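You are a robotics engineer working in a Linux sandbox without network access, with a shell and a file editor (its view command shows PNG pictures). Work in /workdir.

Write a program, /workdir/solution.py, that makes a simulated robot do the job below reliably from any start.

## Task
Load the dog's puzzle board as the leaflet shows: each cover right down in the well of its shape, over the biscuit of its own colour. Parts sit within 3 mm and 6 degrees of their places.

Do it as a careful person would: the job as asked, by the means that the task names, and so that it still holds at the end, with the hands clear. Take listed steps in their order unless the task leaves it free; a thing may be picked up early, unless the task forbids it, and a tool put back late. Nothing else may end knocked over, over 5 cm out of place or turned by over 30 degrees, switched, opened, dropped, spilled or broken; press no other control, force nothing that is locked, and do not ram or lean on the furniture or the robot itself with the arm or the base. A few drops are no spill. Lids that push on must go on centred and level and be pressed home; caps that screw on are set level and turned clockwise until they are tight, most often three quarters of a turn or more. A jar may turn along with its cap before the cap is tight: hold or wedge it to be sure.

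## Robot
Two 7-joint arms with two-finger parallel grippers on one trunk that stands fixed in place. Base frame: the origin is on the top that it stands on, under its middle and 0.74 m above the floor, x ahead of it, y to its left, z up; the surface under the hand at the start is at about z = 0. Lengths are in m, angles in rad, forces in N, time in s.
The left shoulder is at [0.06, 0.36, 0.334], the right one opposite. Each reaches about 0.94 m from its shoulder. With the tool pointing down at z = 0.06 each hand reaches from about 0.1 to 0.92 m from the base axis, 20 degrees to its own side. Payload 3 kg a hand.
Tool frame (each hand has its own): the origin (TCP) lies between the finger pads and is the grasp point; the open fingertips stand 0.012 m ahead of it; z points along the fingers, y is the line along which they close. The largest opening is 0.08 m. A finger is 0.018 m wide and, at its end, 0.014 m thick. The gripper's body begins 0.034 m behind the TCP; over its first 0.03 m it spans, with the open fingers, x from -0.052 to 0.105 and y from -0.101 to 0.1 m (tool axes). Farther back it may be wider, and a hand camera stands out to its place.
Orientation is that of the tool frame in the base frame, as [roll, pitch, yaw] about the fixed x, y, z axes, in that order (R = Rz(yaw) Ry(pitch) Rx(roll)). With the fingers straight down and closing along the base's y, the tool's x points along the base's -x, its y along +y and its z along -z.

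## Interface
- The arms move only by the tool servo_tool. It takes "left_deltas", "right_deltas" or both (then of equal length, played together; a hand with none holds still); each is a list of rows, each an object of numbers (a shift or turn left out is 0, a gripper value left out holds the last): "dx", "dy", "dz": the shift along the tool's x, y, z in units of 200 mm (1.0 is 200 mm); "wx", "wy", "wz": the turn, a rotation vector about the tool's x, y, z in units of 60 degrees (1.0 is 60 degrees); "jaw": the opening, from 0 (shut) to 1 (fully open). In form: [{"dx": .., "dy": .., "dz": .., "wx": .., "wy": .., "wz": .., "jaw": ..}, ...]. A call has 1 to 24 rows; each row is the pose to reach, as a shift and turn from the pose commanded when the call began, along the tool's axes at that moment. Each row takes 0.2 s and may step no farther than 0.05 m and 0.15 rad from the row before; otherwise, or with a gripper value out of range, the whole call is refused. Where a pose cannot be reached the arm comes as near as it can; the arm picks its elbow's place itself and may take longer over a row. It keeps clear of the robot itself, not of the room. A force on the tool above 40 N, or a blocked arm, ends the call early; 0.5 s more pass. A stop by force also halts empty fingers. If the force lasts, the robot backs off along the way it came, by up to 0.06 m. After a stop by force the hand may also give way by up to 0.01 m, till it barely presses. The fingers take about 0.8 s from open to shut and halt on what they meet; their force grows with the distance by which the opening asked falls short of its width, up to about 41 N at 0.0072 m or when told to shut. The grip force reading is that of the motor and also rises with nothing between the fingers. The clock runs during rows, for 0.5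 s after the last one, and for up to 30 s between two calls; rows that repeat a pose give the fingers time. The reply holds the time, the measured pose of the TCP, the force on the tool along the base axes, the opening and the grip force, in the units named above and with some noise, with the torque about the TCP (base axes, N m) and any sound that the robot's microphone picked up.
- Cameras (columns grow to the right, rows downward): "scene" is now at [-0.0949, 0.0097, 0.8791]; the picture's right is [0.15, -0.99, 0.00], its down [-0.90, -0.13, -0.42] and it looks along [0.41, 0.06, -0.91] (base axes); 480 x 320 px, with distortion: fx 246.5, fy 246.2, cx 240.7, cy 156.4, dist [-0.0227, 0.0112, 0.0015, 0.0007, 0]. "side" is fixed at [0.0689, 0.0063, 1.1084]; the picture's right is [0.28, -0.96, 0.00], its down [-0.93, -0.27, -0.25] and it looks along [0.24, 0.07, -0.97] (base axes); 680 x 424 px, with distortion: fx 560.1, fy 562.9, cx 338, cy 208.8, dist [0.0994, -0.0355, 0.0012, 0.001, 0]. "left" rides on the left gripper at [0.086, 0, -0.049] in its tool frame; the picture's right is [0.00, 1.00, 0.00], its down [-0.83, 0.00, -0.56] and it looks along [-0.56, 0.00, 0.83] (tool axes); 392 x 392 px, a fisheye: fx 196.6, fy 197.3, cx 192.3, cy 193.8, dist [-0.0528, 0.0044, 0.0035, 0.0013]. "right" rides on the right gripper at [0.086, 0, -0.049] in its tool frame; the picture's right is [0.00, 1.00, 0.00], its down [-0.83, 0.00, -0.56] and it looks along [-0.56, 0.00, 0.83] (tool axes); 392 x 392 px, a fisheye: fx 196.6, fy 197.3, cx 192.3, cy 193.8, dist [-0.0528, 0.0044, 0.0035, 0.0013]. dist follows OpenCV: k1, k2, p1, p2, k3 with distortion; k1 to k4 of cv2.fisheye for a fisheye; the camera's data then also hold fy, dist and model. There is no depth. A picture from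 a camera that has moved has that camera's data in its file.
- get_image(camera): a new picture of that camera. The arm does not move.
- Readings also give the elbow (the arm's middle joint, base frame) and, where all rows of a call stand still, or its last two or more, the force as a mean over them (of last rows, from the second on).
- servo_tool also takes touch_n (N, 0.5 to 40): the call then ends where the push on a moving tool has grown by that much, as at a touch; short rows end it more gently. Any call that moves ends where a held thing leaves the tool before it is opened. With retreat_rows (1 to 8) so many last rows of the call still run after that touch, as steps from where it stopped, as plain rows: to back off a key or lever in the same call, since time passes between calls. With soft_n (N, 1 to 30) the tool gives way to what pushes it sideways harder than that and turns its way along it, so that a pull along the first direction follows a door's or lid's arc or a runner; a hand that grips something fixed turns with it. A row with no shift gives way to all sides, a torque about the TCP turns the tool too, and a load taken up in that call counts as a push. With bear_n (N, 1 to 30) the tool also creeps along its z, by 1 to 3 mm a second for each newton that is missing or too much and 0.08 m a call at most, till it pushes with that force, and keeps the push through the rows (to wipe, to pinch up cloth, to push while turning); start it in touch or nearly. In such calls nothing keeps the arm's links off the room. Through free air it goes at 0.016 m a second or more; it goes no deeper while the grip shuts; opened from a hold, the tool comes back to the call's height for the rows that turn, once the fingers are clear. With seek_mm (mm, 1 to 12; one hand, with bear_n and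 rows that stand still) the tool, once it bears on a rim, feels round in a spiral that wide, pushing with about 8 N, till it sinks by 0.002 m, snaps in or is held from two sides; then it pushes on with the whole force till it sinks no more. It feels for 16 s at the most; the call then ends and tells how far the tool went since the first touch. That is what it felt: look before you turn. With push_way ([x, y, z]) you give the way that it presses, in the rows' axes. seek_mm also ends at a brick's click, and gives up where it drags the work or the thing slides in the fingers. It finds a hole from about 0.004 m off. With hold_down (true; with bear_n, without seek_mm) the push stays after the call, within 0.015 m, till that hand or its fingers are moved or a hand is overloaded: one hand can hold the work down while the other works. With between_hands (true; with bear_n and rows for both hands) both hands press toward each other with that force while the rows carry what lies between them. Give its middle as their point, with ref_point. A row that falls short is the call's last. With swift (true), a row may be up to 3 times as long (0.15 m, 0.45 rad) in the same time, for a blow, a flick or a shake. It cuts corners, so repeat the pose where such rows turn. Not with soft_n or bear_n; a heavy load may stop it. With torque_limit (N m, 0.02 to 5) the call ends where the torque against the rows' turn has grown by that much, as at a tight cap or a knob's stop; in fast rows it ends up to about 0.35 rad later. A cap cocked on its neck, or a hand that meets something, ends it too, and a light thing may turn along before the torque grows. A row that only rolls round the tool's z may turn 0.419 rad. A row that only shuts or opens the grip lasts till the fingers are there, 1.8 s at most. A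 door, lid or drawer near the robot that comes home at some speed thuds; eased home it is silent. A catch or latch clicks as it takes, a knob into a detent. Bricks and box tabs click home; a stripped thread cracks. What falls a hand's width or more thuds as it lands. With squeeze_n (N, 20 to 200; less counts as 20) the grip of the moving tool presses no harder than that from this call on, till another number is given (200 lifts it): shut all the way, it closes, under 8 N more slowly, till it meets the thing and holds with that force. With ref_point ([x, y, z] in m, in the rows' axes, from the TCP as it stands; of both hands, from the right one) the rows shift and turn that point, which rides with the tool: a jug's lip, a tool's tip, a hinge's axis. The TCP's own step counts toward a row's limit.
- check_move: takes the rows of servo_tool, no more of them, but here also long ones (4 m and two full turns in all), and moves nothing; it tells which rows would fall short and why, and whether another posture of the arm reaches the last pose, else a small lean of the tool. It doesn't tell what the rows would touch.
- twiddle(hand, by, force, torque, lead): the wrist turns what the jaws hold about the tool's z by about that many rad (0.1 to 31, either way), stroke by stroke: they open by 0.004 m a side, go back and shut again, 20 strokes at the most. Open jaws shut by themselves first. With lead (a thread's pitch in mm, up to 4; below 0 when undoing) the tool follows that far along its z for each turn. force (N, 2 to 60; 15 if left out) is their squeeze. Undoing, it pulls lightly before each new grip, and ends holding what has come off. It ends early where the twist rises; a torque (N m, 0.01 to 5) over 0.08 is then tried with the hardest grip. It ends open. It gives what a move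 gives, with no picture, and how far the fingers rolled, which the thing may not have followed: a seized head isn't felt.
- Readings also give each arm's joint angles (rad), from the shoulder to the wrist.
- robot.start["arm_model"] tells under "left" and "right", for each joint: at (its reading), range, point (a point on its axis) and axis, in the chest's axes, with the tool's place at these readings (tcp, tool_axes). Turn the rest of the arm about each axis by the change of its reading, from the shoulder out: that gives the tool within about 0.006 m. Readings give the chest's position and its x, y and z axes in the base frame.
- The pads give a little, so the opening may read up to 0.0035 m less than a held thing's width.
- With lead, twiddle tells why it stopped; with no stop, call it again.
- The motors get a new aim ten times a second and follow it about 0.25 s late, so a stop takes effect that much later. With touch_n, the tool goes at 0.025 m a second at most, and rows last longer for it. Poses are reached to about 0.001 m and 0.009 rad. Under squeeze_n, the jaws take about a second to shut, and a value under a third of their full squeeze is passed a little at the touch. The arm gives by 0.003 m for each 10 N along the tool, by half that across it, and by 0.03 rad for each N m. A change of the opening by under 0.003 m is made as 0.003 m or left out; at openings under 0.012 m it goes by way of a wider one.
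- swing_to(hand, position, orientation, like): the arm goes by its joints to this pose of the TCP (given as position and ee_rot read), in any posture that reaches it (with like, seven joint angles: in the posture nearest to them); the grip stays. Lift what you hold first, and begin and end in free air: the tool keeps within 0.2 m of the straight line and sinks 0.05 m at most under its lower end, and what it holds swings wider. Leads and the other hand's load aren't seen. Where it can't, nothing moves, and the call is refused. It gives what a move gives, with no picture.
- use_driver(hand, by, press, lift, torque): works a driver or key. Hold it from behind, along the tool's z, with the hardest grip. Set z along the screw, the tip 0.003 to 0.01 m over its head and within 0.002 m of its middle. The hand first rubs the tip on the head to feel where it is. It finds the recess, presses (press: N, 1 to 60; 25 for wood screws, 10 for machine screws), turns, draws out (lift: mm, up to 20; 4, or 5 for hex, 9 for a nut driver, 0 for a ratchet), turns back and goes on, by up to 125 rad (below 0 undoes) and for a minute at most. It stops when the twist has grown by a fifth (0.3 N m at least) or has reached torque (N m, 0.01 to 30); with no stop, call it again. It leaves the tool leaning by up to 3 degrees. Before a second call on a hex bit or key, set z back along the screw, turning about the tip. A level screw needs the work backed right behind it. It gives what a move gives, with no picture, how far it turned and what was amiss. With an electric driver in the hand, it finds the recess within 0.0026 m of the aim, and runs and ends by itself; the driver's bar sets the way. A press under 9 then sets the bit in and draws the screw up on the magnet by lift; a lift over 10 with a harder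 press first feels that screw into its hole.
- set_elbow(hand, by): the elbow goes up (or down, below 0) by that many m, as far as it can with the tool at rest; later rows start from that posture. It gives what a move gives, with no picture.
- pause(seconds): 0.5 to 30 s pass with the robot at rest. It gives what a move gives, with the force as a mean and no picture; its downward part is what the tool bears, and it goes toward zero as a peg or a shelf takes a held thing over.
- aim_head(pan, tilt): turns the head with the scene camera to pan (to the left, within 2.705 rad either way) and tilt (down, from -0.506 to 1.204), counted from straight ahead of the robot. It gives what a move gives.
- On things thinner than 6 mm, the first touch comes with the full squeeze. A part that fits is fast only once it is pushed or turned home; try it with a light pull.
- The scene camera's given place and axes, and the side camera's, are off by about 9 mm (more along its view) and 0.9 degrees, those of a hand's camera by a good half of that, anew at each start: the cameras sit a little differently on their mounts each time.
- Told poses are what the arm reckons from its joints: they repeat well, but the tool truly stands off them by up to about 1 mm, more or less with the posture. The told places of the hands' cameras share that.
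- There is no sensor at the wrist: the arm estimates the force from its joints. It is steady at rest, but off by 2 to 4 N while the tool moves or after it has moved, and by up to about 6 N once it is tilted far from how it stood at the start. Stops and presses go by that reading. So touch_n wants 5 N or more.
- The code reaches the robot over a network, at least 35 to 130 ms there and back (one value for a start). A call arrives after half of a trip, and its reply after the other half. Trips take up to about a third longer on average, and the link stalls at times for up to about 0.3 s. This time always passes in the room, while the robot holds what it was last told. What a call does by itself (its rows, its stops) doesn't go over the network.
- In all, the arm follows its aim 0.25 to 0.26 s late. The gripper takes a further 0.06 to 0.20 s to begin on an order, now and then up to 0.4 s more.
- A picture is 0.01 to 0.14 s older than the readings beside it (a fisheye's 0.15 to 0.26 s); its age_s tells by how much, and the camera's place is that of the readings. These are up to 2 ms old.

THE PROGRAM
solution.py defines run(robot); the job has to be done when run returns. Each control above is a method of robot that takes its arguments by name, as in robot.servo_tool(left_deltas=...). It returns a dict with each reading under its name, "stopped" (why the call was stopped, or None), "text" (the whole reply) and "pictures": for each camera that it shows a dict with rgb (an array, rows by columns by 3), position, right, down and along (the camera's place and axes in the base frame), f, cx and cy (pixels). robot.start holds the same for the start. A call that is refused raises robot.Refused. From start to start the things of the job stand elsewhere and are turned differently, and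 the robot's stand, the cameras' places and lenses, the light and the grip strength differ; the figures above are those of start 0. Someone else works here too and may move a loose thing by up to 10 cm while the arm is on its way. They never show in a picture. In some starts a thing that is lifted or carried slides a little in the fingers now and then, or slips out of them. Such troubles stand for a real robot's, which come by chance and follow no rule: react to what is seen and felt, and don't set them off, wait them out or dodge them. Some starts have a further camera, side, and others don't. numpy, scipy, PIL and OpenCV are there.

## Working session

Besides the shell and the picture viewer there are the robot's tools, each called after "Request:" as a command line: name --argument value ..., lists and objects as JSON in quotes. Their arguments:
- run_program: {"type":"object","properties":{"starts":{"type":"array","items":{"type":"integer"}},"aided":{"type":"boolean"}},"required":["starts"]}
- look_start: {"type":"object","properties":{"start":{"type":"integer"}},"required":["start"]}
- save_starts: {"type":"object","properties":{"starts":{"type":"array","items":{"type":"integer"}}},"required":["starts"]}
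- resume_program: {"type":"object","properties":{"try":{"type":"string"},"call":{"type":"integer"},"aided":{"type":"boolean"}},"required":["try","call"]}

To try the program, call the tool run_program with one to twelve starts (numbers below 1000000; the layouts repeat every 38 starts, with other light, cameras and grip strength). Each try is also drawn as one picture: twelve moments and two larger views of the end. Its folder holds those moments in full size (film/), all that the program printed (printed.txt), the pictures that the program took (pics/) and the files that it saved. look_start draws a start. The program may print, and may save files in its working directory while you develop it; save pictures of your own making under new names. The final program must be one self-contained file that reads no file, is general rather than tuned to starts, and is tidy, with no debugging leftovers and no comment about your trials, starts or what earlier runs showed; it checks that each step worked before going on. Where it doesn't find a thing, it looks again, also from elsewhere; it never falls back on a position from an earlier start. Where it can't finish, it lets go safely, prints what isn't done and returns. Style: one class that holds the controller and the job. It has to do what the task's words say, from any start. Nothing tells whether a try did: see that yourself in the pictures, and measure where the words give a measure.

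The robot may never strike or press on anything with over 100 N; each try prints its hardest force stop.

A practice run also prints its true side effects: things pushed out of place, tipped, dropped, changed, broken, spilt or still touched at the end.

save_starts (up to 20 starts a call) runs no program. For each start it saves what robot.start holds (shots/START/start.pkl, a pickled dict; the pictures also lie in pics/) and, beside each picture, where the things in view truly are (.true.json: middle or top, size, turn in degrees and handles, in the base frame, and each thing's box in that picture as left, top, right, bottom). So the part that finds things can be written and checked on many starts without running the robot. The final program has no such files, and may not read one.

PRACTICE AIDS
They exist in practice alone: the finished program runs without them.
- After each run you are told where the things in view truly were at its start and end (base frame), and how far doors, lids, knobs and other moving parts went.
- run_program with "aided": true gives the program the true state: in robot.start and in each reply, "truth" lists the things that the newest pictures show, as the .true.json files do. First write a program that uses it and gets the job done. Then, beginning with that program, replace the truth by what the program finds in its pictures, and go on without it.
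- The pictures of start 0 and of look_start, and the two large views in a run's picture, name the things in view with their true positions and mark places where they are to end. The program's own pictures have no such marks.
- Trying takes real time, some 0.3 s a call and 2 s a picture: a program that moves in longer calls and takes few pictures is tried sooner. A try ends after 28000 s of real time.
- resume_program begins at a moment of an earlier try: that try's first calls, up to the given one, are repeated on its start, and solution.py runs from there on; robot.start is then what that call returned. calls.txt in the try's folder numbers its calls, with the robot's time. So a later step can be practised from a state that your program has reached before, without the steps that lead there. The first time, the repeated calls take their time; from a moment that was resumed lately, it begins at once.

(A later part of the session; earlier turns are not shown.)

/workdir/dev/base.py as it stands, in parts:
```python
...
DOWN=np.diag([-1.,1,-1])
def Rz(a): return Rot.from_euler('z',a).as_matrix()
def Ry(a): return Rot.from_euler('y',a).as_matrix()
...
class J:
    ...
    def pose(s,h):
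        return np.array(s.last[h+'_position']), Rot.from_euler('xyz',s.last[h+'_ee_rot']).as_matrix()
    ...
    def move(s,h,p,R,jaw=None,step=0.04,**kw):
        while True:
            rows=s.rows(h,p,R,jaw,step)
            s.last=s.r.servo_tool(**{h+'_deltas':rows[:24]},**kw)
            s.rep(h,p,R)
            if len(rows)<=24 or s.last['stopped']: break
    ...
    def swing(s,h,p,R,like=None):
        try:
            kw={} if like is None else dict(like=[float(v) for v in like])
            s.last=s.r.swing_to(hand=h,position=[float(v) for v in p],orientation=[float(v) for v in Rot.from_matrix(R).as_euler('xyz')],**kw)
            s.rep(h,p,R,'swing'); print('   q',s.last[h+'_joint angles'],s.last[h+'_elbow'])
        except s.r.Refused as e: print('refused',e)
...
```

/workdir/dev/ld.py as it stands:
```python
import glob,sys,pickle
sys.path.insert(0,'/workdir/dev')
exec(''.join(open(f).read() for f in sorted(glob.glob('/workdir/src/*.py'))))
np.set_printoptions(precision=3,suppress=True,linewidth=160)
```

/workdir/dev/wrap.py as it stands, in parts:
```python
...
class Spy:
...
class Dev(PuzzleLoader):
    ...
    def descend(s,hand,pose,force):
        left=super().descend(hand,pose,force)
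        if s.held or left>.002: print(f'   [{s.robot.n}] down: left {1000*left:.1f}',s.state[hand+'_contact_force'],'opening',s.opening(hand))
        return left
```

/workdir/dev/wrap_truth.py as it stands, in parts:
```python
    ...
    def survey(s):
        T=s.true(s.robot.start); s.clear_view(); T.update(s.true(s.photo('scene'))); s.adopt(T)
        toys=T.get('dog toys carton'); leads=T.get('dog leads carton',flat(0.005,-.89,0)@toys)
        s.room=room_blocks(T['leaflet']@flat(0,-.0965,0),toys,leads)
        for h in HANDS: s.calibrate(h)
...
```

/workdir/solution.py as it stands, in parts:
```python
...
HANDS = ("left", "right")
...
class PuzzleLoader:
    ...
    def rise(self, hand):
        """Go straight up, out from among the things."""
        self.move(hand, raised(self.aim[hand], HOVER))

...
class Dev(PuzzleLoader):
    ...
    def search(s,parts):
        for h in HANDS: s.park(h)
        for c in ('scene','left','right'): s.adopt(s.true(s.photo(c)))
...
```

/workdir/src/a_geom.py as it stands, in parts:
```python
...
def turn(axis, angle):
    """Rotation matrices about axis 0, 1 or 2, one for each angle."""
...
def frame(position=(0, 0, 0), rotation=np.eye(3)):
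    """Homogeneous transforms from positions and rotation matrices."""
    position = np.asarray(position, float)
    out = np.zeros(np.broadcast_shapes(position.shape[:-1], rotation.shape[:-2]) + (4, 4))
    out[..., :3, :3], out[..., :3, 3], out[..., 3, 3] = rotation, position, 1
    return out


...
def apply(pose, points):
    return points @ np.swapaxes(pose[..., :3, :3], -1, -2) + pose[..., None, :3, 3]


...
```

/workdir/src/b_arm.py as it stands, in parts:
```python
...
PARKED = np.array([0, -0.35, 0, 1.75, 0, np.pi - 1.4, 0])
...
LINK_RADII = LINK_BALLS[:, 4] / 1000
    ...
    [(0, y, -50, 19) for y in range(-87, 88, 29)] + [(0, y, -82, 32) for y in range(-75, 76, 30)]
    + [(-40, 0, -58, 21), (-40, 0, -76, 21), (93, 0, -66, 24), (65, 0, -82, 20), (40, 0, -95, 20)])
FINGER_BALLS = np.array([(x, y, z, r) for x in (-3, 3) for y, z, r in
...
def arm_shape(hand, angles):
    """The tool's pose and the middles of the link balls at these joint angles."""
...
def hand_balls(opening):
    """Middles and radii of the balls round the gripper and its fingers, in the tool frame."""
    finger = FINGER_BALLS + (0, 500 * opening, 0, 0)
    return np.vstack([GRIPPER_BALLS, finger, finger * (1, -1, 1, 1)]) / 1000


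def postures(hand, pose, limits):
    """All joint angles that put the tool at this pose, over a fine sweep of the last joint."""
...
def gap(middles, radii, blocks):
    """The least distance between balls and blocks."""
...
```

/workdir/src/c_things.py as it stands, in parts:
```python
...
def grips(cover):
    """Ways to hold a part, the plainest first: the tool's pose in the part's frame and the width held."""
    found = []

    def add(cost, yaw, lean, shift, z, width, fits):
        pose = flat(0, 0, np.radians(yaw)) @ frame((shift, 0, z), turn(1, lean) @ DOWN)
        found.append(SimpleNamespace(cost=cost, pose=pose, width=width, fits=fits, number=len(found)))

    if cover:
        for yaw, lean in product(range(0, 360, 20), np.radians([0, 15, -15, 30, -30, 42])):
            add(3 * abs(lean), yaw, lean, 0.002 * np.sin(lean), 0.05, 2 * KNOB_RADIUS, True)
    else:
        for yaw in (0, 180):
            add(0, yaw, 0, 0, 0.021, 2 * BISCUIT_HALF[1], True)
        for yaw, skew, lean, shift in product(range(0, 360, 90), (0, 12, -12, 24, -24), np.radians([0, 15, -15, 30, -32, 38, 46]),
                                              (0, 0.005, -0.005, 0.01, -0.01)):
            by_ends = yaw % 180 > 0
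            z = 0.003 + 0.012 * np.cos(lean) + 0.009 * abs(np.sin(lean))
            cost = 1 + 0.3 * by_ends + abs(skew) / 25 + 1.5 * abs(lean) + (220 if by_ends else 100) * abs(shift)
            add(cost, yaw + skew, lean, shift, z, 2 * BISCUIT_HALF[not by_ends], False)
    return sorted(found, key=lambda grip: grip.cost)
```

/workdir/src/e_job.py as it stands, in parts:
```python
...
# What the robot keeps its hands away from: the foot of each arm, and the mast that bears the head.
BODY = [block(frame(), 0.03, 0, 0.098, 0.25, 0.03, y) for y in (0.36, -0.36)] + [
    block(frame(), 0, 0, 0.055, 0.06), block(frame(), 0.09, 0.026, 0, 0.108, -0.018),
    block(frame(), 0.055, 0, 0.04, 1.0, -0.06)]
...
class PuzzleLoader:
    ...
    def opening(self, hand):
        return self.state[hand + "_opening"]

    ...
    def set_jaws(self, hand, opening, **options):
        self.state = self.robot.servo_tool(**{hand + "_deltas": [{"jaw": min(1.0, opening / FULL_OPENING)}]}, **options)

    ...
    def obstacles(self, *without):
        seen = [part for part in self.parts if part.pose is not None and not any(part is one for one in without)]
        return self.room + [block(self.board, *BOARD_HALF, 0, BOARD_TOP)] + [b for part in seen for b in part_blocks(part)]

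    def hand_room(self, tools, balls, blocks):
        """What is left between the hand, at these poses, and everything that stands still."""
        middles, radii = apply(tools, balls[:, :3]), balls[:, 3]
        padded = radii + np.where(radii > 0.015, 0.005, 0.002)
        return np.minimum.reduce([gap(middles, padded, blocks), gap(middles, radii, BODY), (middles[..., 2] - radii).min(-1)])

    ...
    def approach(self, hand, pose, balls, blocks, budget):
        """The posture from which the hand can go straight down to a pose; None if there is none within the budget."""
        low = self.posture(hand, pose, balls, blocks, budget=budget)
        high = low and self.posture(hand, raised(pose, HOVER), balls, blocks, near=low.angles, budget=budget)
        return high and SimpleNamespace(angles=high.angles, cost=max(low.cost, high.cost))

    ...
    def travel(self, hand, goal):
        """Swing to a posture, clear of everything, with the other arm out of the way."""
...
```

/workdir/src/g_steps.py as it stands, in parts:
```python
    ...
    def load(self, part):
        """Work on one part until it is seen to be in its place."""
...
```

Request:
run_program --starts '[0,27]' --aided true

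```text
start 0: the program ran to its end; ended at 357 s after 285 calls; force stops 0; side effects: dp treat4 broken; picture: runs/012_start0/film.png
truly, at the start (base frame, m): puzzle board middle [0.37, 0.045, 0.013], turned -91.0 degrees; bone biscuit middle [0.234, -0.22, 0.008], turned 64.0 degrees; round cover middle [0.353, 0.289, 0.028], turned 146.0 degrees; bone biscuit middle [0.255, 0.26, 0.008], turned 162.0 degrees; square cover middle [0.405, -0.177, 0.028], turned -111.0 degrees; bone biscuit middle [0.181, -0.384, 0.008], turned 25.0 degrees; six-sided cover middle [0.399, 0.394, 0.028], turned -67.0 degrees; bone biscuit middle [0.278, -0.166, 0.008], turned 104.0 degrees; three-sided cover middle [0.405, -0.317, 0.028], turned 139.0 degrees; bone biscuit middle [0.245, 0.406, 0.008], turned 69.0 degrees; five-sided cover middle [0.369, 0.506, 0.028], turned 59.0 degrees; leaflet middle [0.628, 0.079, 0.133], turned -83.0 degrees; dog toys carton middle [0.615, 0.5, 0.045], turned -93.0 degrees; dog leads carton middle [0.62, -0.39, 0.045], turned -88.0 degrees
truly, at the end (base frame, m): puzzle board middle [0.37, 0.045, 0.013], turned -91.0 degrees; bone biscuit middle [0.422, 0.146, 0.016], turned 88.0 degrees; round cover middle [0.422, 0.146, 0.044], turned 89.0 degrees; bone biscuit middle [0.42, 0.044, 0.016], turned 90.0 degrees; square cover middle [0.421, 0.044, 0.044], turned -91.0 degrees; bone biscuit middle [0.181, -0.384, 0.008], turned 25.0 degrees; six-sided cover middle [0.418, -0.058, 0.044], turned -91.0 degrees; bone biscuit middle [0.309, 0.107, 0.016], turned 89.0 degrees; three-sided cover middle [0.303, 0.096, 0.044], turned 149.0 degrees; bone biscuit middle [0.317, -0.014, 0.016], turned 90.0 degrees; five-sided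 cover middle [0.32, -0.014, 0.044], turned -91.0 degrees
ack biscuit left final=False cost 5.2 lean -32 w18 sh0
   [57] REFUSED swing_to it found no way there; nothing moved {'position': [0.18, -0.38, 0.07], 'like': [0.69, 1.38, 1.05, 1.18, -0.56, 1.04, -1.46]}
it found no way there; nothing moved
[57] t=59 black biscuit left final=False cost 5.2 lean -32 w18 sh0
   [59] REFUSED swing_to it found no way there; nothing moved {'position': [0.18, -0.38, 0.07], 'like': [0.69, 1.38, 1.05, 1.18, -0.56, 1.04, -1.46]}
it found no way there; nothing moved
[59] t=60 red biscuit right final=True cost 2.8 lean 0 w18 sh0
   in hand: shift [-0.3 -0.3 -0.1] turn 0.7 tilt 1
   [75] down: left 3.1 [0.1, 1.9, 1.9] opening 0.0156
[79] t=86 green biscuit left final=True cost 1.2 lean 0 w18 sh0
   in hand: shift [-0.1 -0.1 -0.1] turn -1.0 tilt 2
   [96] down: left 2.9 [0.9, 0.4, -1.0] opening 0.0162
[100] t=112 white biscuit right final=False cost 4.1 lean 30 w36 sh0
   [115] down: left 2.0 [1.5, -0.1, 0.8] opening 0.0324
[119] t=139 white biscuit right final=True cost 2.1 lean 0 w18 sh0
   [124] TRUTH moved white biscuit 62 mm from [0.23 0.24 0.  ] to [0.289 0.259 0.   ] turn -2 tilt 0
[124] t=149 white biscuit right final=False cost 3.2 lean 0 w36 sh0
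   [136] down: left 2.0 [0.9, -0.5, 2.3] opening 0.0315
[141] t=178 white biscuit right final=True cost 1.5 lean 0 w18 sh0
   in hand: shift [0.2 0.1 0.2] turn 1.0 tilt 0
   [155] down: left 3.1 [-0.3, 0.4, 0.4] opening 0.0156
[159] t=201 yellow biscuit left final=True cost 1.3 lean 0 w18 sh0
   in hand: shift [ 0.7  0.1 -0.4] turn -0.2 tilt 0
   [176] down: left 2.9 [1.3, -0.1, 0.6] opening 0.015
[180] t=228 black cover left final=True cost 1.6 lean 0 w22 sh0
   in hand: shift [-0.3  0.3  0. ] turn 0.1 tilt 0
   [194] down: left 3.1 [-0.6, 0.6, 1.0] opening 0.0207
[198] t=248 red cover left final=True cost 0.8 lean 0 w22 sh0
   in hand: shift [ 0.3  0.6 -0.4] turn 0.1 tilt 0
   [213] down: left 2.8 [-0.2, -0.4, 5.5] opening 0.0207
[217] t=269 green cover right final=True cost 0.8 lean 0 w22 sh0
   in hand: shift [ 0.  -0.3 -0. ] turn 0.0 tilt 0
   [234] down: left 3.0 [1.0, 0.7, 1.3] opening 0.0207
[238] t=295 white cover left final=True cost 1.8 lean 0 w22 sh0
   in hand: shift [0.2 0.4 0.4] turn -0.3 tilt 0
   [257] down: left 3.1 [0.7, 0.1, 0.1] opening 0.0207
[261] t=322 yellow cover right final=True cost 1.7 lean 0 w22 sh0
   in hand: shift [0.1 0.1 0.8] turn -0.1 tilt 0
   [279] down: left 3.1 [0.5, 1.2, 2.3] opening 0.0207
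Not in place: black biscuit
cpu 11 calls 285 pics 39

start 27: the program ran to its end; ended at 298 s after 257 calls; force stops 0; side effects: none; picture: runs/012_start27/film.png
truly, at the start (base frame, m): puzzle board middle [0.385, -0.005, 0.013], turned -88.0 degrees; bone biscuit middle [0.2, -0.231, 0.008], turned -79.0 degrees; round cover middle [0.42, 0.202, 0.028], turned -88.0 degrees; bone biscuit middle [0.176, 0.088, 0.008], turned 68.0 degrees; square cover middle [0.355, -0.271, 0.028], turned -52.0 degrees; bone biscuit middle [0.166, -0.314, 0.008], turned -51.0 degrees; six-sided cover middle [0.402, 0.299, 0.028], turned -93.0 degrees; bone biscuit middle [0.234, -0.117, 0.008], turned 157.0 degrees; three-sided cover middle [0.39, -0.445, 0.028], turned 144.0 degrees; bone biscuit middle [0.249, 0.223, 0.008], turned -27.0 degrees; five-sided cover middle [0.407, 0.463, 0.028], turned 64.0 degrees; leaflet middle [0.619, 0.007, 0.133], turned -90.0 degrees; dog toys carton middle [0.615, 0.45, 0.045], turned -93.0 degrees; dog leads carton middle [0.62, -0.44, 0.045], turned -88.0 degrees
truly, at the end (base frame, m): puzzle board middle [0.385, -0.005, 0.013], turned -88.0 degrees; bone biscuit middle [0.432, 0.099, 0.016], turned 92.0 degrees; round cover middle [0.432, 0.099, 0.044], turned -89.0 degrees; bone biscuit middle [0.435, -0.003, 0.016], turned 92.0 degrees; square cover middle [0.435, -0.003, 0.044], turned -88.0 degrees; bone biscuit middle [0.166, -0.314, 0.008], turned -51.0 degrees; six-sided cover middle [0.438, -0.106, 0.044], turned -88.0 degrees; bone biscuit middle [0.321, 0.052, 0.016], turned -88.0 degrees; three-sided cover middle [0.333, 0.053, 0.044], turned -88.0 degrees; bone biscuit middle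 [0.335, -0.067, 0.016], turned 92.0 degrees; five-sided cover middle [0.336, -0.064, 0.044], turned -16.0 degrees
 there; nothing moved
[53] t=57 black biscuit left final=False cost 7.3 lean -32 w36 sh10
   [55] REFUSED swing_to it found no way there; nothing moved {'position': [0.17, -0.31, 0.07], 'like': [0.69, 0.87, 0.69, 1.93, -0.05, 0.21, -1.1]}
it found no way there; nothing moved
[55] t=58 black biscuit left final=False cost 7.3 lean -32 w36 sh10
   [57] REFUSED swing_to it found no way there; nothing moved {'position': [0.17, -0.31, 0.07], 'like': [0.69, 0.87, 0.69, 1.93, -0.05, 0.21, -1.1]}
it found no way there; nothing moved
[57] t=60 black biscuit left final=False cost 7.3 lean -32 w36 sh10
   [59] REFUSED swing_to it found no way there; nothing moved {'position': [0.17, -0.31, 0.07], 'like': [0.69, 0.87, 0.69, 1.93, -0.05, 0.21, -1.1]}
it found no way there; nothing moved
[59] t=61 red biscuit right final=True cost 1.1 lean 0 w18 sh0
   in hand: shift [0.2 0.2 0.4] turn 0.2 tilt 0
   [75] down: left 3.0 [-2.3, 3.1, 3.1] opening 0.0158
[79] t=84 green biscuit left final=False cost 3.0 lean -15 w18 sh0
   [93] down: left 2.1 [0.5, 1.1, 0.8] opening 0.0146
[97] t=108 green biscuit left final=True cost 1.8 lean 0 w18 sh0
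   in hand: shift [0.2 0.5 0.2] turn 0.2 tilt 0
   [112] down: left 2.7 [0.1, 0.0, 1.5] opening 0.0144
[116] t=132 white biscuit right final=True cost 1.4 lean 0 w18 sh0
   in hand: shift [-0.2  0.2  0.1] turn -0.1 tilt 0
   [133] down: left 3.1 [-1.8, 3.2, 1.3] opening 0.0156
[137] t=159 yellow biscuit left final=True cost 1.2 lean 0 w18 sh0
   in hand: shift [-0.5  0.  -0.4] turn -0.1 tilt 0
   [154] down: left 3.0 [-0.4, 1.0, 0.9] opening 0.0163
[158] t=186 black cover left final=True cost 1.5 lean 0 w22 sh0
   in hand: shift [-0.4  0.2  0.1] turn 0.0 tilt 0
   [173] down: left 3.1 [-1.0, 0.5, 1.1] opening 0.0206
[177] t=206 red cover left final=True cost 1.0 lean 0 w22 sh0
   in hand: shift [-0.3 -0.5  0.1] turn 0.7 tilt 0
   [192] down: left 3.2 [-0.7, -0.3, 1.4] opening 0.0206
[196] t=226 green cover left final=True cost 0.7 lean 0 w22 sh0
   in hand: shift [ 1.1 -0.3 -0. ] turn -0.6 tilt 0
   [210] down: left 3.2 [0.9, 0.0, 0.7] opening 0.0206
[214] t=245 white cover left final=True cost 1.8 lean 0 w22 sh0
   in hand: shift [ 0.4 -0.5 -0.3] turn -0.3 tilt 0
   [229] down: left 3.0 [-1.0, -0.8, 0.7] opening 0.0209
[233] t=266 yellow cover right final=True cost 1.9 lean 0 w22 sh0
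   in hand: shift [-0.2 -0.5 -0.4] turn 0.1 tilt 0
   [251] down: left 2.8 [-1.7, 1.4, 1.2] opening 0.0206
Not in place: black biscuit
cpu 11 calls 257 pics 36
```

```bash
cd /workdir; sed -n 100,160p runs/012_start0/calls.txt | tr '\n' ';' | cut -c1-1800; echo; grep -c SOUND runs/012_start0/printed.txt; cat dev/base.py > solution.py; cat >> solution.py <<'EOF'
import re
def run(robot):
    j=J(robot)
    park=[0,-0.35,0,1.75,0,1.74,0]
    j.move('right',[0.45,-0.36,0.35],DOWN)
    j.swing('right',[0.48,-0.36,0.6],DOWN,park)
    out=[]
    S=np.array([.06,-.36,0])
    for q1 in (0,-0.8):
      if q1: j.swing('right',S+Rz(q1)@[.42,0,.6],Rz(q1)@DOWN,[q1]+park[1:])
      for az in (0,25,60):
        e=np.array([np.cos(np.radians(az)),np.sin(np.radians(az)),0])
        j.swing('left',S+e*0.25+[0,0,0.12],Rz(np.radians(az+180))@Ry(-0.5)@DOWN,[.7,.9,.7,1.8,0,.5,-1.2])
        for lean in (15,32):
          for z in (.02,.07):
            for yaw in (-25,0,25):
                R=Rz(np.radians(az+180+yaw))@Ry(-np.radians(lean))@DOWN
                a=S+e*0.25+[0,0,z]; b=S+e*0.05+[0,0,z]
                rows=j.rows('left',a,R,step=10)[-1:]+j.rows('left',b,R,step=10)[-1:]
                t=robot.check_move(left_deltas=rows)['text']
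                m=re.search(r'row 2: (.*?); short by ([\d.]+) m and ([\d.]+)',t)
                r=0.05+float(m[2]) if m else 0.05
                out.append((q1,az,lean,z,yaw,r,t,j.last['left_joint angles']))
      j.swing('left',[.35,0,.3],DOWN,[.7,0,0,2.2,0,.9,.7])
    pickle.dump(out,open('log.pkl','wb'))
EOF
```

```text
100 133.1 s swing_to;101 136.2 s servo_tool;102 137.2 s servo_tool;103 138.4 s servo_tool;104 139.4 s pause;105 139.5 s get_image;106 140.8 s servo_tool;107 145.9 s swing_to;108 148.0 s swing_to;109 149.1 s pause;110 149.2 s get_image;111 150.7 s servo_tool;112 154.4 s swing_to;113 158.1 s swing_to;114 159.2 s pause;115 159.3 s get_image;116 160.1 s servo_tool;117 160.2 s check_move;118 162.4 s servo_tool;119 164.5 s servo_tool;120 165.9 s servo_tool;121 169.8 s swing_to;122 173.0 s servo_tool;123 174.0 s servo_tool;124 175.2 s servo_tool;125 176.3 s pause;126 176.3 s get_image;127 177.6 s servo_tool;128 178.7 s servo_tool;129 181.6 s swing_to;130 182.7 s pause;131 182.8 s get_image;132 183.6 s servo_tool;133 183.7 s check_move;134 185.9 s servo_tool;135 188.0 s servo_tool;136 189.2 s servo_tool;137 193.2 s swing_to;138 194.3 s pause;139 194.4 s get_image;140 195.9 s servo_tool;141 197.9 s servo_tool;142 198.9 s servo_tool;143 200.1 s servo_tool;144 201.2 s pause;145 201.2 s get_image;146 202.3 s servo_tool;147 204.8 s swing_to;148 206.7 s swing_to;149 208.4 s swing_to;150 210.2 s swing_to;151 211.3 s pause;152 211.4 s get_image;153 212.2 s servo_tool;154 212.2 s check_move;155 214.4 s servo_tool;156 216.8 s servo_tool;157 218.0 s servo_tool;158 220.0 s swing_to;159 221.1 s pause;160 221.2 s get_image;

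0
```

Request:
run_program --starts '[37]' --aided true

```text
start 37: the program ran to its end; ended at 39 s after 83 calls; force stops 0; side effects: none; picture: runs/013_start37/film.png
truly, at the start (base frame, m): puzzle board middle [0.427, -0.045, 0.013], turned -89.0 degrees; bone biscuit middle [0.405, -0.301, 0.008], turned 62.0 degrees; round cover middle [0.511, 0.17, 0.028], turned -81.0 degrees; bone biscuit middle [0.226, 0.046, 0.008], turned -141.0 degrees; square cover middle [0.473, -0.27, 0.028], turned -2.0 degrees; bone biscuit middle [0.393, -0.438, 0.008], turned -118.0 degrees; six-sided cover middle [0.473, 0.253, 0.028], turned -82.0 degrees; bone biscuit middle [0.184, -0.168, 0.008], turned -136.0 degrees; three-sided cover middle [0.48, -0.407, 0.028], turned 14.0 degrees; bone biscuit middle [0.364, 0.274, 0.008], turned 122.0 degrees; five-sided cover middle [0.317, 0.403, 0.028], turned -28.0 degrees; dog toys carton middle [0.665, 0.4, 0.045], turned -93.0 degrees; leaflet middle [0.677, -0.015, 0.133], turned -87.0 degrees; dog leads carton middle [0.67, -0.49, 0.045], turned -88.0 degrees
truly, at the end (base frame, m): puzzle board middle [0.427, -0.045, 0.013], turned -89.0 degrees; bone biscuit middle [0.405, -0.301, 0.008], turned 62.0 degrees; round cover middle [0.511, 0.17, 0.028], turned -81.0 degrees; bone biscuit middle [0.226, 0.046, 0.008], turned -141.0 degrees; square cover middle [0.473, -0.27, 0.028], turned -2.0 degrees; bone biscuit middle [0.393, -0.438, 0.008], turned -118.0 degrees; six-sided cover middle [0.473, 0.253, 0.028], turned -82.0 degrees; bone biscuit middle [0.184, -0.168, 0.008], turned -136.0 degrees; three-sided cover middle [0.48, -0.407, 0.028], turned 14.0 degrees; bone biscuit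 middle [0.364, 0.274, 0.008], turned 122.0 degrees; five-sided cover middle [0.317, 0.403, 0.028], turned -28.0 degrees; leaflet middle [0.677, -0.015, 0.133], turned -87.0 degrees
 right [ 0.45 -0.36  0.35] err [-0.8 -0.5  0. ] [ 4. -2. -1.] None [1.4, 0.0, -1.9] 0.0799 1.6
swing right [ 0.48 -0.36  0.6 ] err [ 0.  -0.2 -0.3] [-0. -0.  2.] None [0.0, -0.3, -2.5] 0.0799 3.6
   q [0.005, -0.353, -0.005, 1.749, -0.002, 1.745, 0.0] [0.0279, -0.3609, 0.659]
swing left [ 0.31 -0.36  0.12] err [-0.3  0.1  0.1] [ 3. -1.  0.] None [-1.6, -0.2, 0.7] 0.0799 7.4
   q [0.97, 1.236, 0.394, 0.696, 0.08, 1.454, -2.012] [0.217, 0.075, 0.366]
swing left [ 0.2866 -0.2543  0.12  ] err [ 0.   0.3 -0.2] [-1. -1. -2.] None [1.1, 2.6, -0.4] 0.0799 11.2
   q [0.393, 0.836, 0.824, 1.801, -0.115, 0.756, -1.585] [0.2881, 0.1999, 0.505]
swing left [ 0.185  -0.1435  0.12  ] err [ 0.1  0.2 -0.7] [-1.  1.  4.] None [0.3, 0.6, 1.5] 0.0799 14.6
   q [0.332, 0.435, 0.969, 2.505, 0.543, 0.061, -1.433] [0.2041, 0.239, 0.6011]
swing left [0.35 0.   0.3 ] err [-0.4  0.2  0.5] [-1. -2.  0.] None [-2.7, 0.5, 1.4] 0.0799 19.8
   q [0.86, -0.218, 0.031, 2.4, 0.007, 0.96, 0.887] [0.0659, 0.349, 0.66]
swing right [ 0.3526 -0.6613  0.6   ] err [-0.3 -1.  -0.2] [ 4.  2. -2.] None [0.5, 1.1, 0.8] 0.0799 22.0
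   q [-0.773, -0.349, -0.023, 1.745, -0.005, 1.749, 0.007] [0.037, -0.3399, 0.6589]
swing left [ 0.31 -0.36  0.12] err [ 0.2  0.3 -0.4] [-1.  3. -1.] None [0.1, -0.6, 2.4] 0.0799 26.7
   q [0.962, 1.23, 0.403, 0.714, 0.075, 1.443, -2.016] [0.218, 0.0759, 0.3679]
swing left [ 0.2866 -0.2543  0.12  ] err [0.2 0.1 0.1] [-2.  3. -3.] None [-1.5, 0.5, 1.9] 0.0799 30.5
   q [0.391, 0.836, 0.826, 1.798, -0.11, 0.759, -1.59] [0.2882, 0.1999, 0.5039]
swing left [ 0.185  -0.1435  0.12  ] err [-0.   0.2  0.1] [-6.  2.  1.] None [0.3, 1.2, 1.0] 0.0799 33.7
   q [0.33, 0.433, 0.976, 2.505, 0.572, 0.059, -1.461] [0.2032, 0.239, 0.6019]
swing left [0.35 0.   0.3 ] err [ 0.4  0.1 -0.2] [0. 0. 0.] None [-0.9, -1.3, 1.0] 0.0799 38.9
   q [0.845, -0.216, 0.047, 2.4, 0.012, 0.958, 0.881] [0.066, 0.3479, 0.6601]
```

```bash
cd /workdir; cat > dev/t2.py <<'EOF'
exec(open('/workdir/dev/ld.py').read())
d=pickle.load(open('shots/0/start.pkl','rb')); lim=np.array(d['arm_model']['left']['range'])
out=pickle.load(open(sorted(glob.glob('runs/*_start37/log.pkl'))[-1],'rb'))
H=hand_balls(.08)
for q1,az,lean,z,yaw,r,t,q0 in out:
    e=np.array([np.cos(np.radians(az)),np.sin(np.radians(az)),0]); R=turn(2,np.radians(az+180+yaw))@turn(1,-np.radians(lean))@DOWN
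    P=frame(np.array([.06,-.36,z])+e*r,R); Q=postures('left',P,lim)
    s='' 
    if len(Q):
        q=Q[((Q-q0)**2).sum(1).argmin()]; T,B=arm_shape('left',q); hb=apply(T,H[:,:3])
        rr=np.hypot(hb[:,0]-.06,hb[:,1]+.36)-H[:,3]; O=arm_shape('right',np.r_[q1,PARKED[1:]])[1]
        D=np.linalg.norm(B[:,None]-O,axis=-1)-LINK_RADII[:,None]-LINK_RADII; rl=np.hypot(B[:,0]-.06,B[:,1]+.36)-LINK_RADII
        s=f"hand r {rr.min():.3f}({rr.argmin()}) link r {rl.min():.3f}({rl.argmin()}) other {D.min():.3f}{tuple(map(int,np.unravel_index(D.argmin(),D.shape)))} mast {gap(B[8:],LINK_RADII[8:],BODY[2:]):.3f}"
    if q1==0 or (z<.05 and lean>20): print(q1,az,lean,z,yaw,round(r,3),t.split('row 2:')[-1][15:32],'R1' if 'row 1:' in t else '',s)
EOF
python dev/t2.py
```

```text
0 0 15 0.02 -25 0.144 meet the robot's   hand r 0.102(13) link r 0.059(18) other 0.002(18, 1) mast 0.042
0 0 15 0.02 0 0.141 meet the robot's   hand r 0.096(13) link r 0.064(18) other 0.004(17, 4) mast 0.044
0 0 15 0.02 25 0.144 meet the robot's   hand r 0.102(13) link r 0.065(18) other 0.001(17, 4) mast 0.033
0 0 15 0.07 -25 0.158 meet the other ar  hand r 0.116(13) link r 0.072(18) other 0.005(17, 4) mast 0.051
0 0 15 0.07 0 0.153 meet the other ar  hand r 0.108(13) link r 0.075(18) other 0.002(18, 4) mast 0.050
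0 0 15 0.07 25 0.159 meet the other ar  hand r 0.117(13) link r 0.077(18) other -0.000(18, 4) mast 0.041
0 0 32 0.02 -25 0.05  fall short: row  R1 hand r 0.026(13) link r 0.020(18) other -0.035(18, 1) mast 0.017
0 0 32 0.02 0 0.05  fall short: row  R1 hand r 0.026(13) link r 0.037(18) other -0.018(17, 4) mast 0.047
0 0 32 0.02 25 0.128 meet the robot's   hand r 0.104(26) link r 0.095(18) other 0.034(17, 4) mast 0.075
0 0 32 0.07 -25 0.05  fall short: row  R1 hand r 0.026(13) link r 0.022(18) other -0.038(17, 4) mast 0.023
0 0 32 0.07 0 0.211  end (1 is at the  hand r 0.187(13) link r 0.179(18) other 0.106(17, 4) mast 0.086
0 0 32 0.07 25 0.13 meet the robot's   hand r 0.105(26) link r 0.098(18) other 0.019(18, 4) mast 0.074
0 25 15 0.02 -25 0.147 meet the robot's   hand r 0.105(13) link r 0.124(18) other 0.043(18, 4) mast 0.125
0 25 15 0.02 0 0.144 meet the robot's   hand r 0.099(13) link r 0.111(24) other 0.049(18, 4) mast 0.110
0 25 15 0.02 25 0.147 meet the robot's   hand r 0.105(13) link r 0.095(24) other 0.034(24, 0) mast 0.083
0 25 15 0.07 -25 0.147 meet the robot's   hand r 0.105(13) link r 0.126(18) other 0.022(18, 4) mast 0.133
0 25 15 0.07 0 0.144 meet the robot's   hand r 0.099(13) link r 0.111(24) other 0.026(18, 4) mast 0.119
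0 25 15 0.07 25 0.147 meet the robot's   hand r 0.105(13) link r 0.095(24) other 0.030(18, 4) mast 0.092
0 25 32 0.02 -25 0.13 meet the robot's   hand r 0.105(18) link r 0.134(18) other 0.061(18, 4) mast 0.156
0 25 32 0.02 0 0.125 meet the robot's   hand r 0.101(13) link r 0.131(24) other 0.063(18, 4) mast 0.161
0 25 32 0.02 25 0.13 meet the robot's   hand r 0.105(26) link r 0.119(24) other 0.057(24, 0) mast 0.128
0 25 32 0.07 -25 0.13 meet the robot's   hand r 0.105(18) link r 0.139(18) other 0.046(18, 4) mast 0.164
0 25 32 0.07 0 0.125 meet the robot's   hand r 0.101(13) link r 0.131(24) other 0.044(18, 4) mast 0.158
0 25 32 0.07 25 0.133 meet the robot's   hand r 0.108(26) link r 0.121(24) other 0.043(18, 4) mast 0.123
0 60 15 0.02 -25 0.148 meet the robot's   hand r 0.106(13) link r 0.132(24) other 0.063(21, 4) mast 0.050
0 60 15 0.02 0 0.144 meet the robot's   hand r 0.099(13) link r 0.111(24) other 0.049(24, 0) mast 0.026
0 60 15 0.02 25 0.148 meet the robot's   hand r 0.106(13) link r 0.096(24) other 0.035(24, 0) mast -0.005
0 60 15 0.07 -25 0.148 meet the robot's   hand r 0.106(13) link r 0.132(24) other 0.048(21, 4) mast 0.043
0 60 15 0.07 0 0.144 meet the robot's   hand r 0.099(13) link r 0.111(24) other 0.041(21, 4) mast 0.021
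0 60 15 0.07 25 0.148 meet the robot's   hand r 0.106(13) link r 0.096(24) other 0.036(21, 4) mast -0.010
0 60 32 0.02 -25 0.13 meet the robot's   hand r 0.105(18) link r 0.147(24) other 0.058(18, 4) mast 0.096
0 60 32 0.02 0 0.125 meet the robot's   hand r 0.101(13) link r 0.131(24) other 0.057(18, 4) mast 0.057
0 60 32 0.02 25 0.13 meet the robot's   hand r 0.105(26) link r 0.119(24) other 0.044(17, 4) mast 0.027
0 60 32 0.07 -25 0.131 meet the robot's   hand r 0.106(18) link r 0.148(24) other 0.044(18, 4) mast 0.089
0 60 32 0.07 0 0.125 meet the robot's   hand r 0.101(13) link r 0.131(24) other 0.041(18, 4) mast 0.057
0 60 32 0.07 25 0.13 meet the robot's   hand r 0.105(26) link r 0.119(24) other 0.030(18, 4) mast 0.025
-0.8 0 32 0.02 -25 0.05  fall short: row  R1 hand r 0.026(13) link r 0.020(18) other -0.053(17, 4) mast 0.017
-0.8 0 32 0.02 0 0.05  fall short: row  R1 hand r 0.026(13) link r 0.037(18) other -0.035(17, 4) mast 0.047
-0.8 0 32 0.02 25 0.128 meet the robot's   hand r 0.104(26) link r 0.095(18) other 0.006(17, 4) mast 0.075
-0.8 25 32 0.02 -25 0.13 meet the robot's   hand r 0.105(18) link r 0.134(18) other 0.032(18, 4) mast 0.156
-0.8 25 32 0.02 0 0.125 meet the robot's   hand r 0.101(13) link r 0.131(24) other 0.047(18, 4) mast 0.161
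-0.8 25 32 0.02 25 0.13 meet the robot's   hand r 0.105(26) link r 0.119(24) other 0.057(24, 0) mast 0.128
-0.8 60 32 0.02 -25 0.13 meet the robot's   hand r 0.105(18) link r 0.147(24) other 0.066(18, 4) mast 0.098
-0.8 60 32 0.02 0 0.125 meet the robot's   hand r 0.101(13) link r 0.131(24) other 0.069(24, 0) mast 0.057
-0.8 60 32 0.02 25 0.13 meet the robot's   hand r 0.105(26) link r 0.119(24) other 0.057(24, 0) mast 0.028
```

```bash
cd /workdir; cat dev/base.py > solution.py; cat >> solution.py <<'EOF'
import re
def run(robot):
    j=J(robot)
    park=[0,-0.35,0,1.75,0,1.74,0]
    j.move('right',[0.45,-0.36,0.35],DOWN)
    j.swing('right',[0.48,-0.36,0.6],DOWN,park)
    S=np.array([.06,-.36,0]); az=30
    e=np.array([np.cos(np.radians(az)),np.sin(np.radians(az)),0])
    def probe(h,R,z):
        a=S+e*0.165+[0,0,z]; b=S+e*0.105+[0,0,z]
        rows=j.rows(h,a,R,step=10)[-1:]+j.rows(h,b,R,step=10)[-1:]
        t=robot.check_move(**{h+'_deltas':rows})['text']
        m=re.search(r'row 2: (.*?); short by ([\d.]+) m and ([\d.]+)',t)
        return -1 if 'row 1' in t else round(0.105+float(m[2]),3) if m else 0.105
    like=[.4,.8,.8,1.8,0,.7,-1.6]
    j.swing('left',S+e*0.2+[0,0,0.1],Rz(np.radians(az+180))@Ry(-0.5)@DOWN,like)
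    for jaw in (1,.45):
        j.jaw('left',jaw)
        for lean in (28,32,36):
            print('P out',jaw,lean,[probe('left',Rz(np.radians(az+180+yaw))@Ry(-np.radians(lean))@DOWN,.02) for yaw in (-40,-24,-12,0,12,24,40)])
    for r in (.14,.135,.131,.128,.125,.122):
        j.swing('left',S+e*r+[0,0,0.07],Rz(np.radians(az+180))@Ry(-np.radians(32))@DOWN,like); print('P r',r)
        j.swing('left',S+e*.2+[0,0,0.1],Rz(np.radians(az+180))@Ry(-np.radians(32))@DOWN,like)
    j.swing('left',[.35,0,.3],DOWN,[.7,0,0,2.2,0,.9,.7])
    j.swing('left',[0.48,0.36,0.6],DOWN,park)
    j.swing('right',S+e*0.2+[0,0,0.1],Rz(np.radians(az))@Ry(0.8)@DOWN,[.5,0,0,2.7,0,1,0])
    j.jaw('right',.45)
    for lean in (42,46,50):
        print('P in',lean,[probe('right',Rz(np.radians(az+yaw))@Ry(np.radians(lean))@DOWN,.02) for yaw in (-50,-40,-24,-12,0,12,24,40,50)])
EOF
```

```text
(no output)
```

Request:
run_program --starts '[37]'

```text
start 37: the program ran to its end; ended at 37 s after 90 calls; force stops 0; side effects: none; picture: runs/014_start37/film.png
truly, at the start (base frame, m): puzzle board middle [0.427, -0.045, 0.013], turned -89.0 degrees; bone biscuit middle [0.405, -0.301, 0.008], turned 62.0 degrees; round cover middle [0.511, 0.17, 0.028], turned -81.0 degrees; bone biscuit middle [0.226, 0.046, 0.008], turned -141.0 degrees; square cover middle [0.473, -0.27, 0.028], turned -2.0 degrees; bone biscuit middle [0.393, -0.438, 0.008], turned -118.0 degrees; six-sided cover middle [0.473, 0.253, 0.028], turned -82.0 degrees; bone biscuit middle [0.184, -0.168, 0.008], turned -136.0 degrees; three-sided cover middle [0.48, -0.407, 0.028], turned 14.0 degrees; bone biscuit middle [0.364, 0.274, 0.008], turned 122.0 degrees; five-sided cover middle [0.317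, 0.403, 0.028], turned -28.0 degrees; dog toys carton middle [0.665, 0.4, 0.045], turned -93.0 degrees; leaflet middle [0.677, -0.015, 0.133], turned -87.0 degrees; dog leads carton middle [0.67, -0.49, 0.045], turned -88.0 degrees
truly, at the end (base frame, m): puzzle board middle [0.427, -0.045, 0.013], turned -89.0 degrees; bone biscuit middle [0.405, -0.301, 0.008], turned 62.0 degrees; round cover middle [0.511, 0.17, 0.028], turned -81.0 degrees; bone biscuit middle [0.226, 0.046, 0.008], turned -141.0 degrees; square cover middle [0.473, -0.27, 0.028], turned -2.0 degrees; bone biscuit middle [0.393, -0.438, 0.008], turned -118.0 degrees; six-sided cover middle [0.473, 0.253, 0.028], turned -82.0 degrees; bone biscuit middle [0.184, -0.168, 0.008], turned -136.0 degrees; three-sided cover middle [0.48, -0.407, 0.028], turned 14.0 degrees; bone biscuit middle [0.364, 0.274, 0.008], turned 122.0 degrees; five-sided cover middle [0.317, 0.403, 0.028], turned -28.0 degrees
.2925  0.07  ] err [0.2 0.2 0.1] [ 5. -3. -1.] None [0.9, 0.8, 1.8] 0.0356 16.6
   q [0.604, 0.908, 0.761, 1.854, -0.047, 0.499, -1.456] [0.2629, 0.151, 0.4822]
P r 0.135
swing left [ 0.2332 -0.26    0.1   ] err [-0.6 -0.2 -0.4] [ 1. -3.  1.] None [-0.8, 1.1, -1.8] 0.0356 17.6
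   q [0.49, 0.798, 0.768, 1.913, 0.063, 0.576, -1.592] [0.2689, 0.184, 0.513]
swing left [ 0.1734 -0.2945  0.07  ] err [ 0.4 -0.2  0.1] [-0. -1. -1.] None [-1.1, 0.1, 1.0] 0.0356 18.6
   q [0.609, 0.911, 0.763, 1.85, -0.045, 0.496, -1.456] [0.2618, 0.1501, 0.48]
P r 0.131
swing left [ 0.2332 -0.26    0.1   ] err [-0.7  0.1 -0.3] [-3. -0. -2.] None [0.0, 1.2, 1.5] 0.0356 19.5
   q [0.485, 0.798, 0.773, 1.916, 0.068, 0.572, -1.6] [0.2702, 0.184, 0.5119]
swing left [ 0.1709 -0.296   0.07  ] err [0.2 0.3 0.3] [ 1. -0. -2.] None [0.4, 1.9, 1.4] 0.0356 20.6
   q [0.616, 0.909, 0.759, 1.848, -0.04, 0.494, -1.456] [0.261, 0.148, 0.4812]
P r 0.128
swing left [ 0.2332 -0.26    0.1   ] err [-0.3 -0.3  0.3] [-3. -0.  0.] None [1.0, -0.5, 0.9] 0.0356 21.6
   q [0.485, 0.798, 0.771, 1.915, 0.068, 0.574, -1.599] [0.27, 0.184, 0.512]
swing left [ 0.1683 -0.2975  0.07  ] err [ 0.   0.2 -0.7] [ 1.  0. -2.] None [-0.1, 2.0, 0.9] 0.0356 22.6
   q [0.625, 0.913, 0.757, 1.845, -0.04, 0.49, -1.452] [0.2601, 0.1461, 0.4799]
P r 0.125
swing left [ 0.2332 -0.26    0.1   ] err [ 0.2 -0.1  0.3] [-4.  1.  0.] None [-0.2, -0.3, 0.5] 0.0356 23.6
   q [0.485, 0.796, 0.771, 1.915, 0.072, 0.574, -1.602] [0.269, 0.1843, 0.513]
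refused it found no way there; nothing moved
P r 0.122
swing left [ 0.2332 -0.26    0.1   ] err [-0.2 -0.2 -0.2] [-2.  1. -1.] None [0.1, 0.3, 0.6] 0.0356 24.5
   q [0.489, 0.798, 0.77, 1.913, 0.07, 0.576, -1.6] [0.2689, 0.184, 0.5119]
swing left [0.35 0.   0.3 ] err [ 0.1 -0.1  0. ] [-2. -4.  4.] None [-0.9, 1.2, 0.4] 0.0356 28.6
   q [0.866, -0.218, 0.026, 2.402, 0.005, 0.955, 0.892] [0.0663, 0.3488, 0.66]
swing left [0.48 0.36 0.6 ] err [ 0.2  0.3 -0.1] [-4. -2. -2.] None [-1.1, 1.8, 0.4] 0.0356 30.9
   q [0.007, -0.353, -0.007, 1.749, 0.0, 1.744, 0.0] [0.0279, 0.361, 0.659]
swing right [ 0.2332 -0.26    0.1   ] err [ 0.3 -0.5  0. ] [ 1. -4.  1.] None [-0.9, 1.0, 0.3] 0.0799 33.4
   q [0.429, 0.024, 0.093, 2.806, -0.005, 1.107, 0.003] [0.138, -0.3159, 0.6478]
jaw 0.45 0.0356 0.1 34.6
P in 42 [0.138, 0.141, 0.145, 0.145, 0.144, 0.145, 0.145, 0.14, 0.141]
P in 46 [0.134, 0.136, 0.139, 0.138, 0.136, 0.138, 0.139, 0.136, 0.138]
P in 50 [0.13, 0.131, 0.131, 0.13, 0.129, 0.131, 0.131, 0.13, 0.134]
```

```bash
cd /workdir; grep '^P\|refused' runs/014_start37/printed.txt
```

```text
P out 1 28 [0.134, 0.134, 0.131, 0.13, 0.132, 0.134, 0.136]
P out 1 32 [0.132, 0.129, 0.126, 0.125, 0.127, 0.13, 0.135]
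P out 1 36 [0.131, 0.125, 0.122, 0.12, 0.122, 0.125, 0.134]
P out 0.45 28 [0.134, 0.134, 0.131, 0.13, 0.132, 0.134, 0.134]
P out 0.45 32 [0.13, 0.129, 0.126, 0.125, 0.127, 0.13, 0.13]
P out 0.45 36 [0.127, 0.125, 0.122, 0.12, 0.122, 0.125, 0.127]
P r 0.14
P r 0.135
P r 0.131
P r 0.128
P r 0.125
refused it found no way there; nothing moved
P r 0.122
P in 42 [0.138, 0.141, 0.145, 0.145, 0.144, 0.145, 0.145, 0.14, 0.141]
P in 46 [0.134, 0.136, 0.139, 0.138, 0.136, 0.138, 0.139, 0.136, 0.138]
P in 50 [0.13, 0.131, 0.131, 0.13, 0.129, 0.131, 0.131, 0.13, 0.134]
```

```bash
cd /workdir; python - <<'EOF'
p='/workdir/src/b_arm.py'; s=open(p).read()
s=s.replace("+ [(-40, 0, -58, 21), (-40, 0, -76, 21), (93, 0, -66, 24), (65, 0, -82, 20), (40, 0, -95, 20)])","+ [(-42, y, z, 16) for y in (-9, 9) for z in (-55, -76)] + [(94, 0, -66, 19), (65, 0, -82, 20), (40, 0, -95, 20)])")
open(p,'w').write(s)
p='/workdir/src/c_things.py'; s=open(p).read()
s=s.replace("np.radians([0, 15, -15, 30, -32, 38, 46])","np.radians([0, 15, -15, 30, -34, 40, 50])")
open(p,'w').write(s)
p='/workdir/src/e_job.py'; s=open(p).read()
s=s.replace("0.03, 0, 0.098, 0.25","0.03, 0, 0.104, 0.25")
open(p,'w').write(s)
EOF
cat src/*.py dev/wrap.py dev/wrap_truth.py > solution.py; cat >> solution.py <<'EOF'
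def run(robot):
    spy=Spy(robot); j=Dev(spy); spy.job=j
    j.calibrate=lambda h:None
    j.survey()
    for col,ends,F,n in [('green',1,20,3),('red',0,20,3),('black',0,200,1),('yellow',1,30,1),('white',0,30,3)]:
        p=[p for p in j.parts if p.name==col+' biscuit'][0]; B=j.obstacles(p)
        for g,h in product(grips(False),HANDS):
            balls=hand_balls(g.width+.02)
            if (g.width>.02)==bool(ends) and j.hand_room(p.pose@g.pose,balls,B)>0 and (a:=j.approach(h,p.pose@g.pose,balls,B,2)): break
        j.set_jaws(h,g.width+.02); j.travel(h,a.angles); j.descend(h,p.pose@g.pose,10)
        for i in range(n):
            j.set_jaws(h,0,squeeze_n=F); a=(j.opening(h),j.state[h+'_grip_force'])
            j.state=robot.pause(seconds=3); print(col,ends,F,round(g.cost,1),a,j.opening(h),j.state[h+'_grip_force'])
            j.set_jaws(h,g.width+.02)
        j.rise(h)
    print(j.state['text'])
EOF
```

```text
(no output)
```

Request:
run_program --starts '[21]' --aided true

```text
start 21: the program ran to its end; ended at 119 s after 61 calls; force stops 0; side effects: dp treat2 broken; picture: runs/015_start21/film.png
truly, at the start (base frame, m): puzzle board middle [0.435, 0.05, 0.013], turned -90.0 degrees; bone biscuit middle [0.343, -0.168, 0.008], turned -46.0 degrees; round cover middle [0.503, 0.26, 0.028], turned -10.0 degrees; bone biscuit middle [0.362, 0.259, 0.008], turned -39.0 degrees; square cover middle [0.437, -0.176, 0.028], turned -29.0 degrees; bone biscuit middle [0.252, -0.221, 0.008], turned 173.0 degrees; six-sided cover middle [0.493, 0.347, 0.028], turned -67.0 degrees; bone biscuit middle [0.437, -0.248, 0.008], turned 33.0 degrees; three-sided cover middle [0.427, -0.397, 0.028], turned 46.0 degrees; bone biscuit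 middle [0.402, 0.334, 0.008], turned 152.0 degrees; five-sided cover middle [0.355, 0.438, 0.028], turned -36.0 degrees; leaflet middle [0.706, 0.036, 0.133], turned -91.0 degrees; dog leads carton middle [0.67, -0.39, 0.045], turned -88.0 degrees; dog toys carton middle [0.665, 0.5, 0.045], turned -93.0 degrees
truly, at the end (base frame, m): puzzle board middle [0.435, 0.05, 0.013], turned -90.0 degrees; bone biscuit middle [0.344, -0.168, 0.008], turned -46.0 degrees; round cover middle [0.503, 0.26, 0.028], turned -10.0 degrees; bone biscuit middle [0.413, 0.237, 0.008], turned -40.0 degrees; square cover middle [0.437, -0.176, 0.028], turned -29.0 degrees; bone biscuit middle [0.253, -0.221, 0.007], turned 173.0 degrees; six-sided cover middle [0.493, 0.347, 0.028], turned -67.0 degrees; bone biscuit middle [0.437, -0.248, 0.008], turned 33.0 degrees; three-sided cover middle [0.427, -0.397, 0.028], turned 46.0 degrees; bone biscuit middle [0.402, 0.334, 0.008], turned 152.0 degrees; five-sided cover middle [0.355, 0.438, 0.028], turned -36.0 degrees; dog toys carton middle [0.665, 0.5, 0.045], turned -93.0 degrees; leaflet middle [0.706, 0.036, 0.133], turned -91.0 degrees
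green 1 20 1.3 (0.035, 16.3) 0.035 17.0
green 1 20 1.3 (0.035, 16.6) 0.035 16.2
green 1 20 1.3 (0.0346, 20.8) 0.0346 20.7
red 0 20 0 (0.0171, 17.2) 0.0171 16.8
red 0 20 0 (0.0171, 21.1) 0.0167 20.2
red 0 20 0 (0.0167, 20.5) 0.0167 20.1
black 0 200 0 (0.0133, 43.4) 0.0122 43.7
yellow 1 30 1.3 (0.0331, 25.5) 0.0331 24.7
white 0 30 0 (0.0167, 26.1) 0.0167 25.9
white 0 30 0 (0.0163, 26.1) 0.0163 26.0
white 0 30 0 (0.0167, 25.7) 0.0167 25.4
t: 119.0
left_position: [0.4021, 0.3342, 0.0705]
left_ee_rot: [3.138, 0.002, -0.489]
left_contact_force: [1.2, -1.3, -1.7]
left_moment: [0.3, 0.04, -0.19]
left_opening: 0.0376
left_grip_force: 0.2
left_joint angles: [-0.332, 0.091, 0.36, 2.883, -0.173, 0.18, -3.435]
left_elbow: [0.169, 0.3671, 0.6419]
right_position: [0.4817, -0.3601, 0.5984]
right_ee_rot: [-3.138, -0.002, -3.14]
right_contact_force: [-0.4, -0.3, 0.6]
right_moment: [0.08, -0.03, -0.08]
right_opening: 0.0802
right_grip_force: 0.1
right_joint angles: [0.009, -0.349, -0.005, 1.749, -0.005, 1.744, 0.002]
right_elbow: [0.0301, -0.3608, 0.6591]
left joints allow a turn about the tool's z of: [0.873, -6.283]
chest position: [-0.0, -0.0001, 0.3341]
chest axes: [[1.0, 0.0001, 0.0], [-0.0001, 1.0, 0.0], [0.0, 0.0, 1.0]]
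head pan, tilt: [0.112, 1.075]
```

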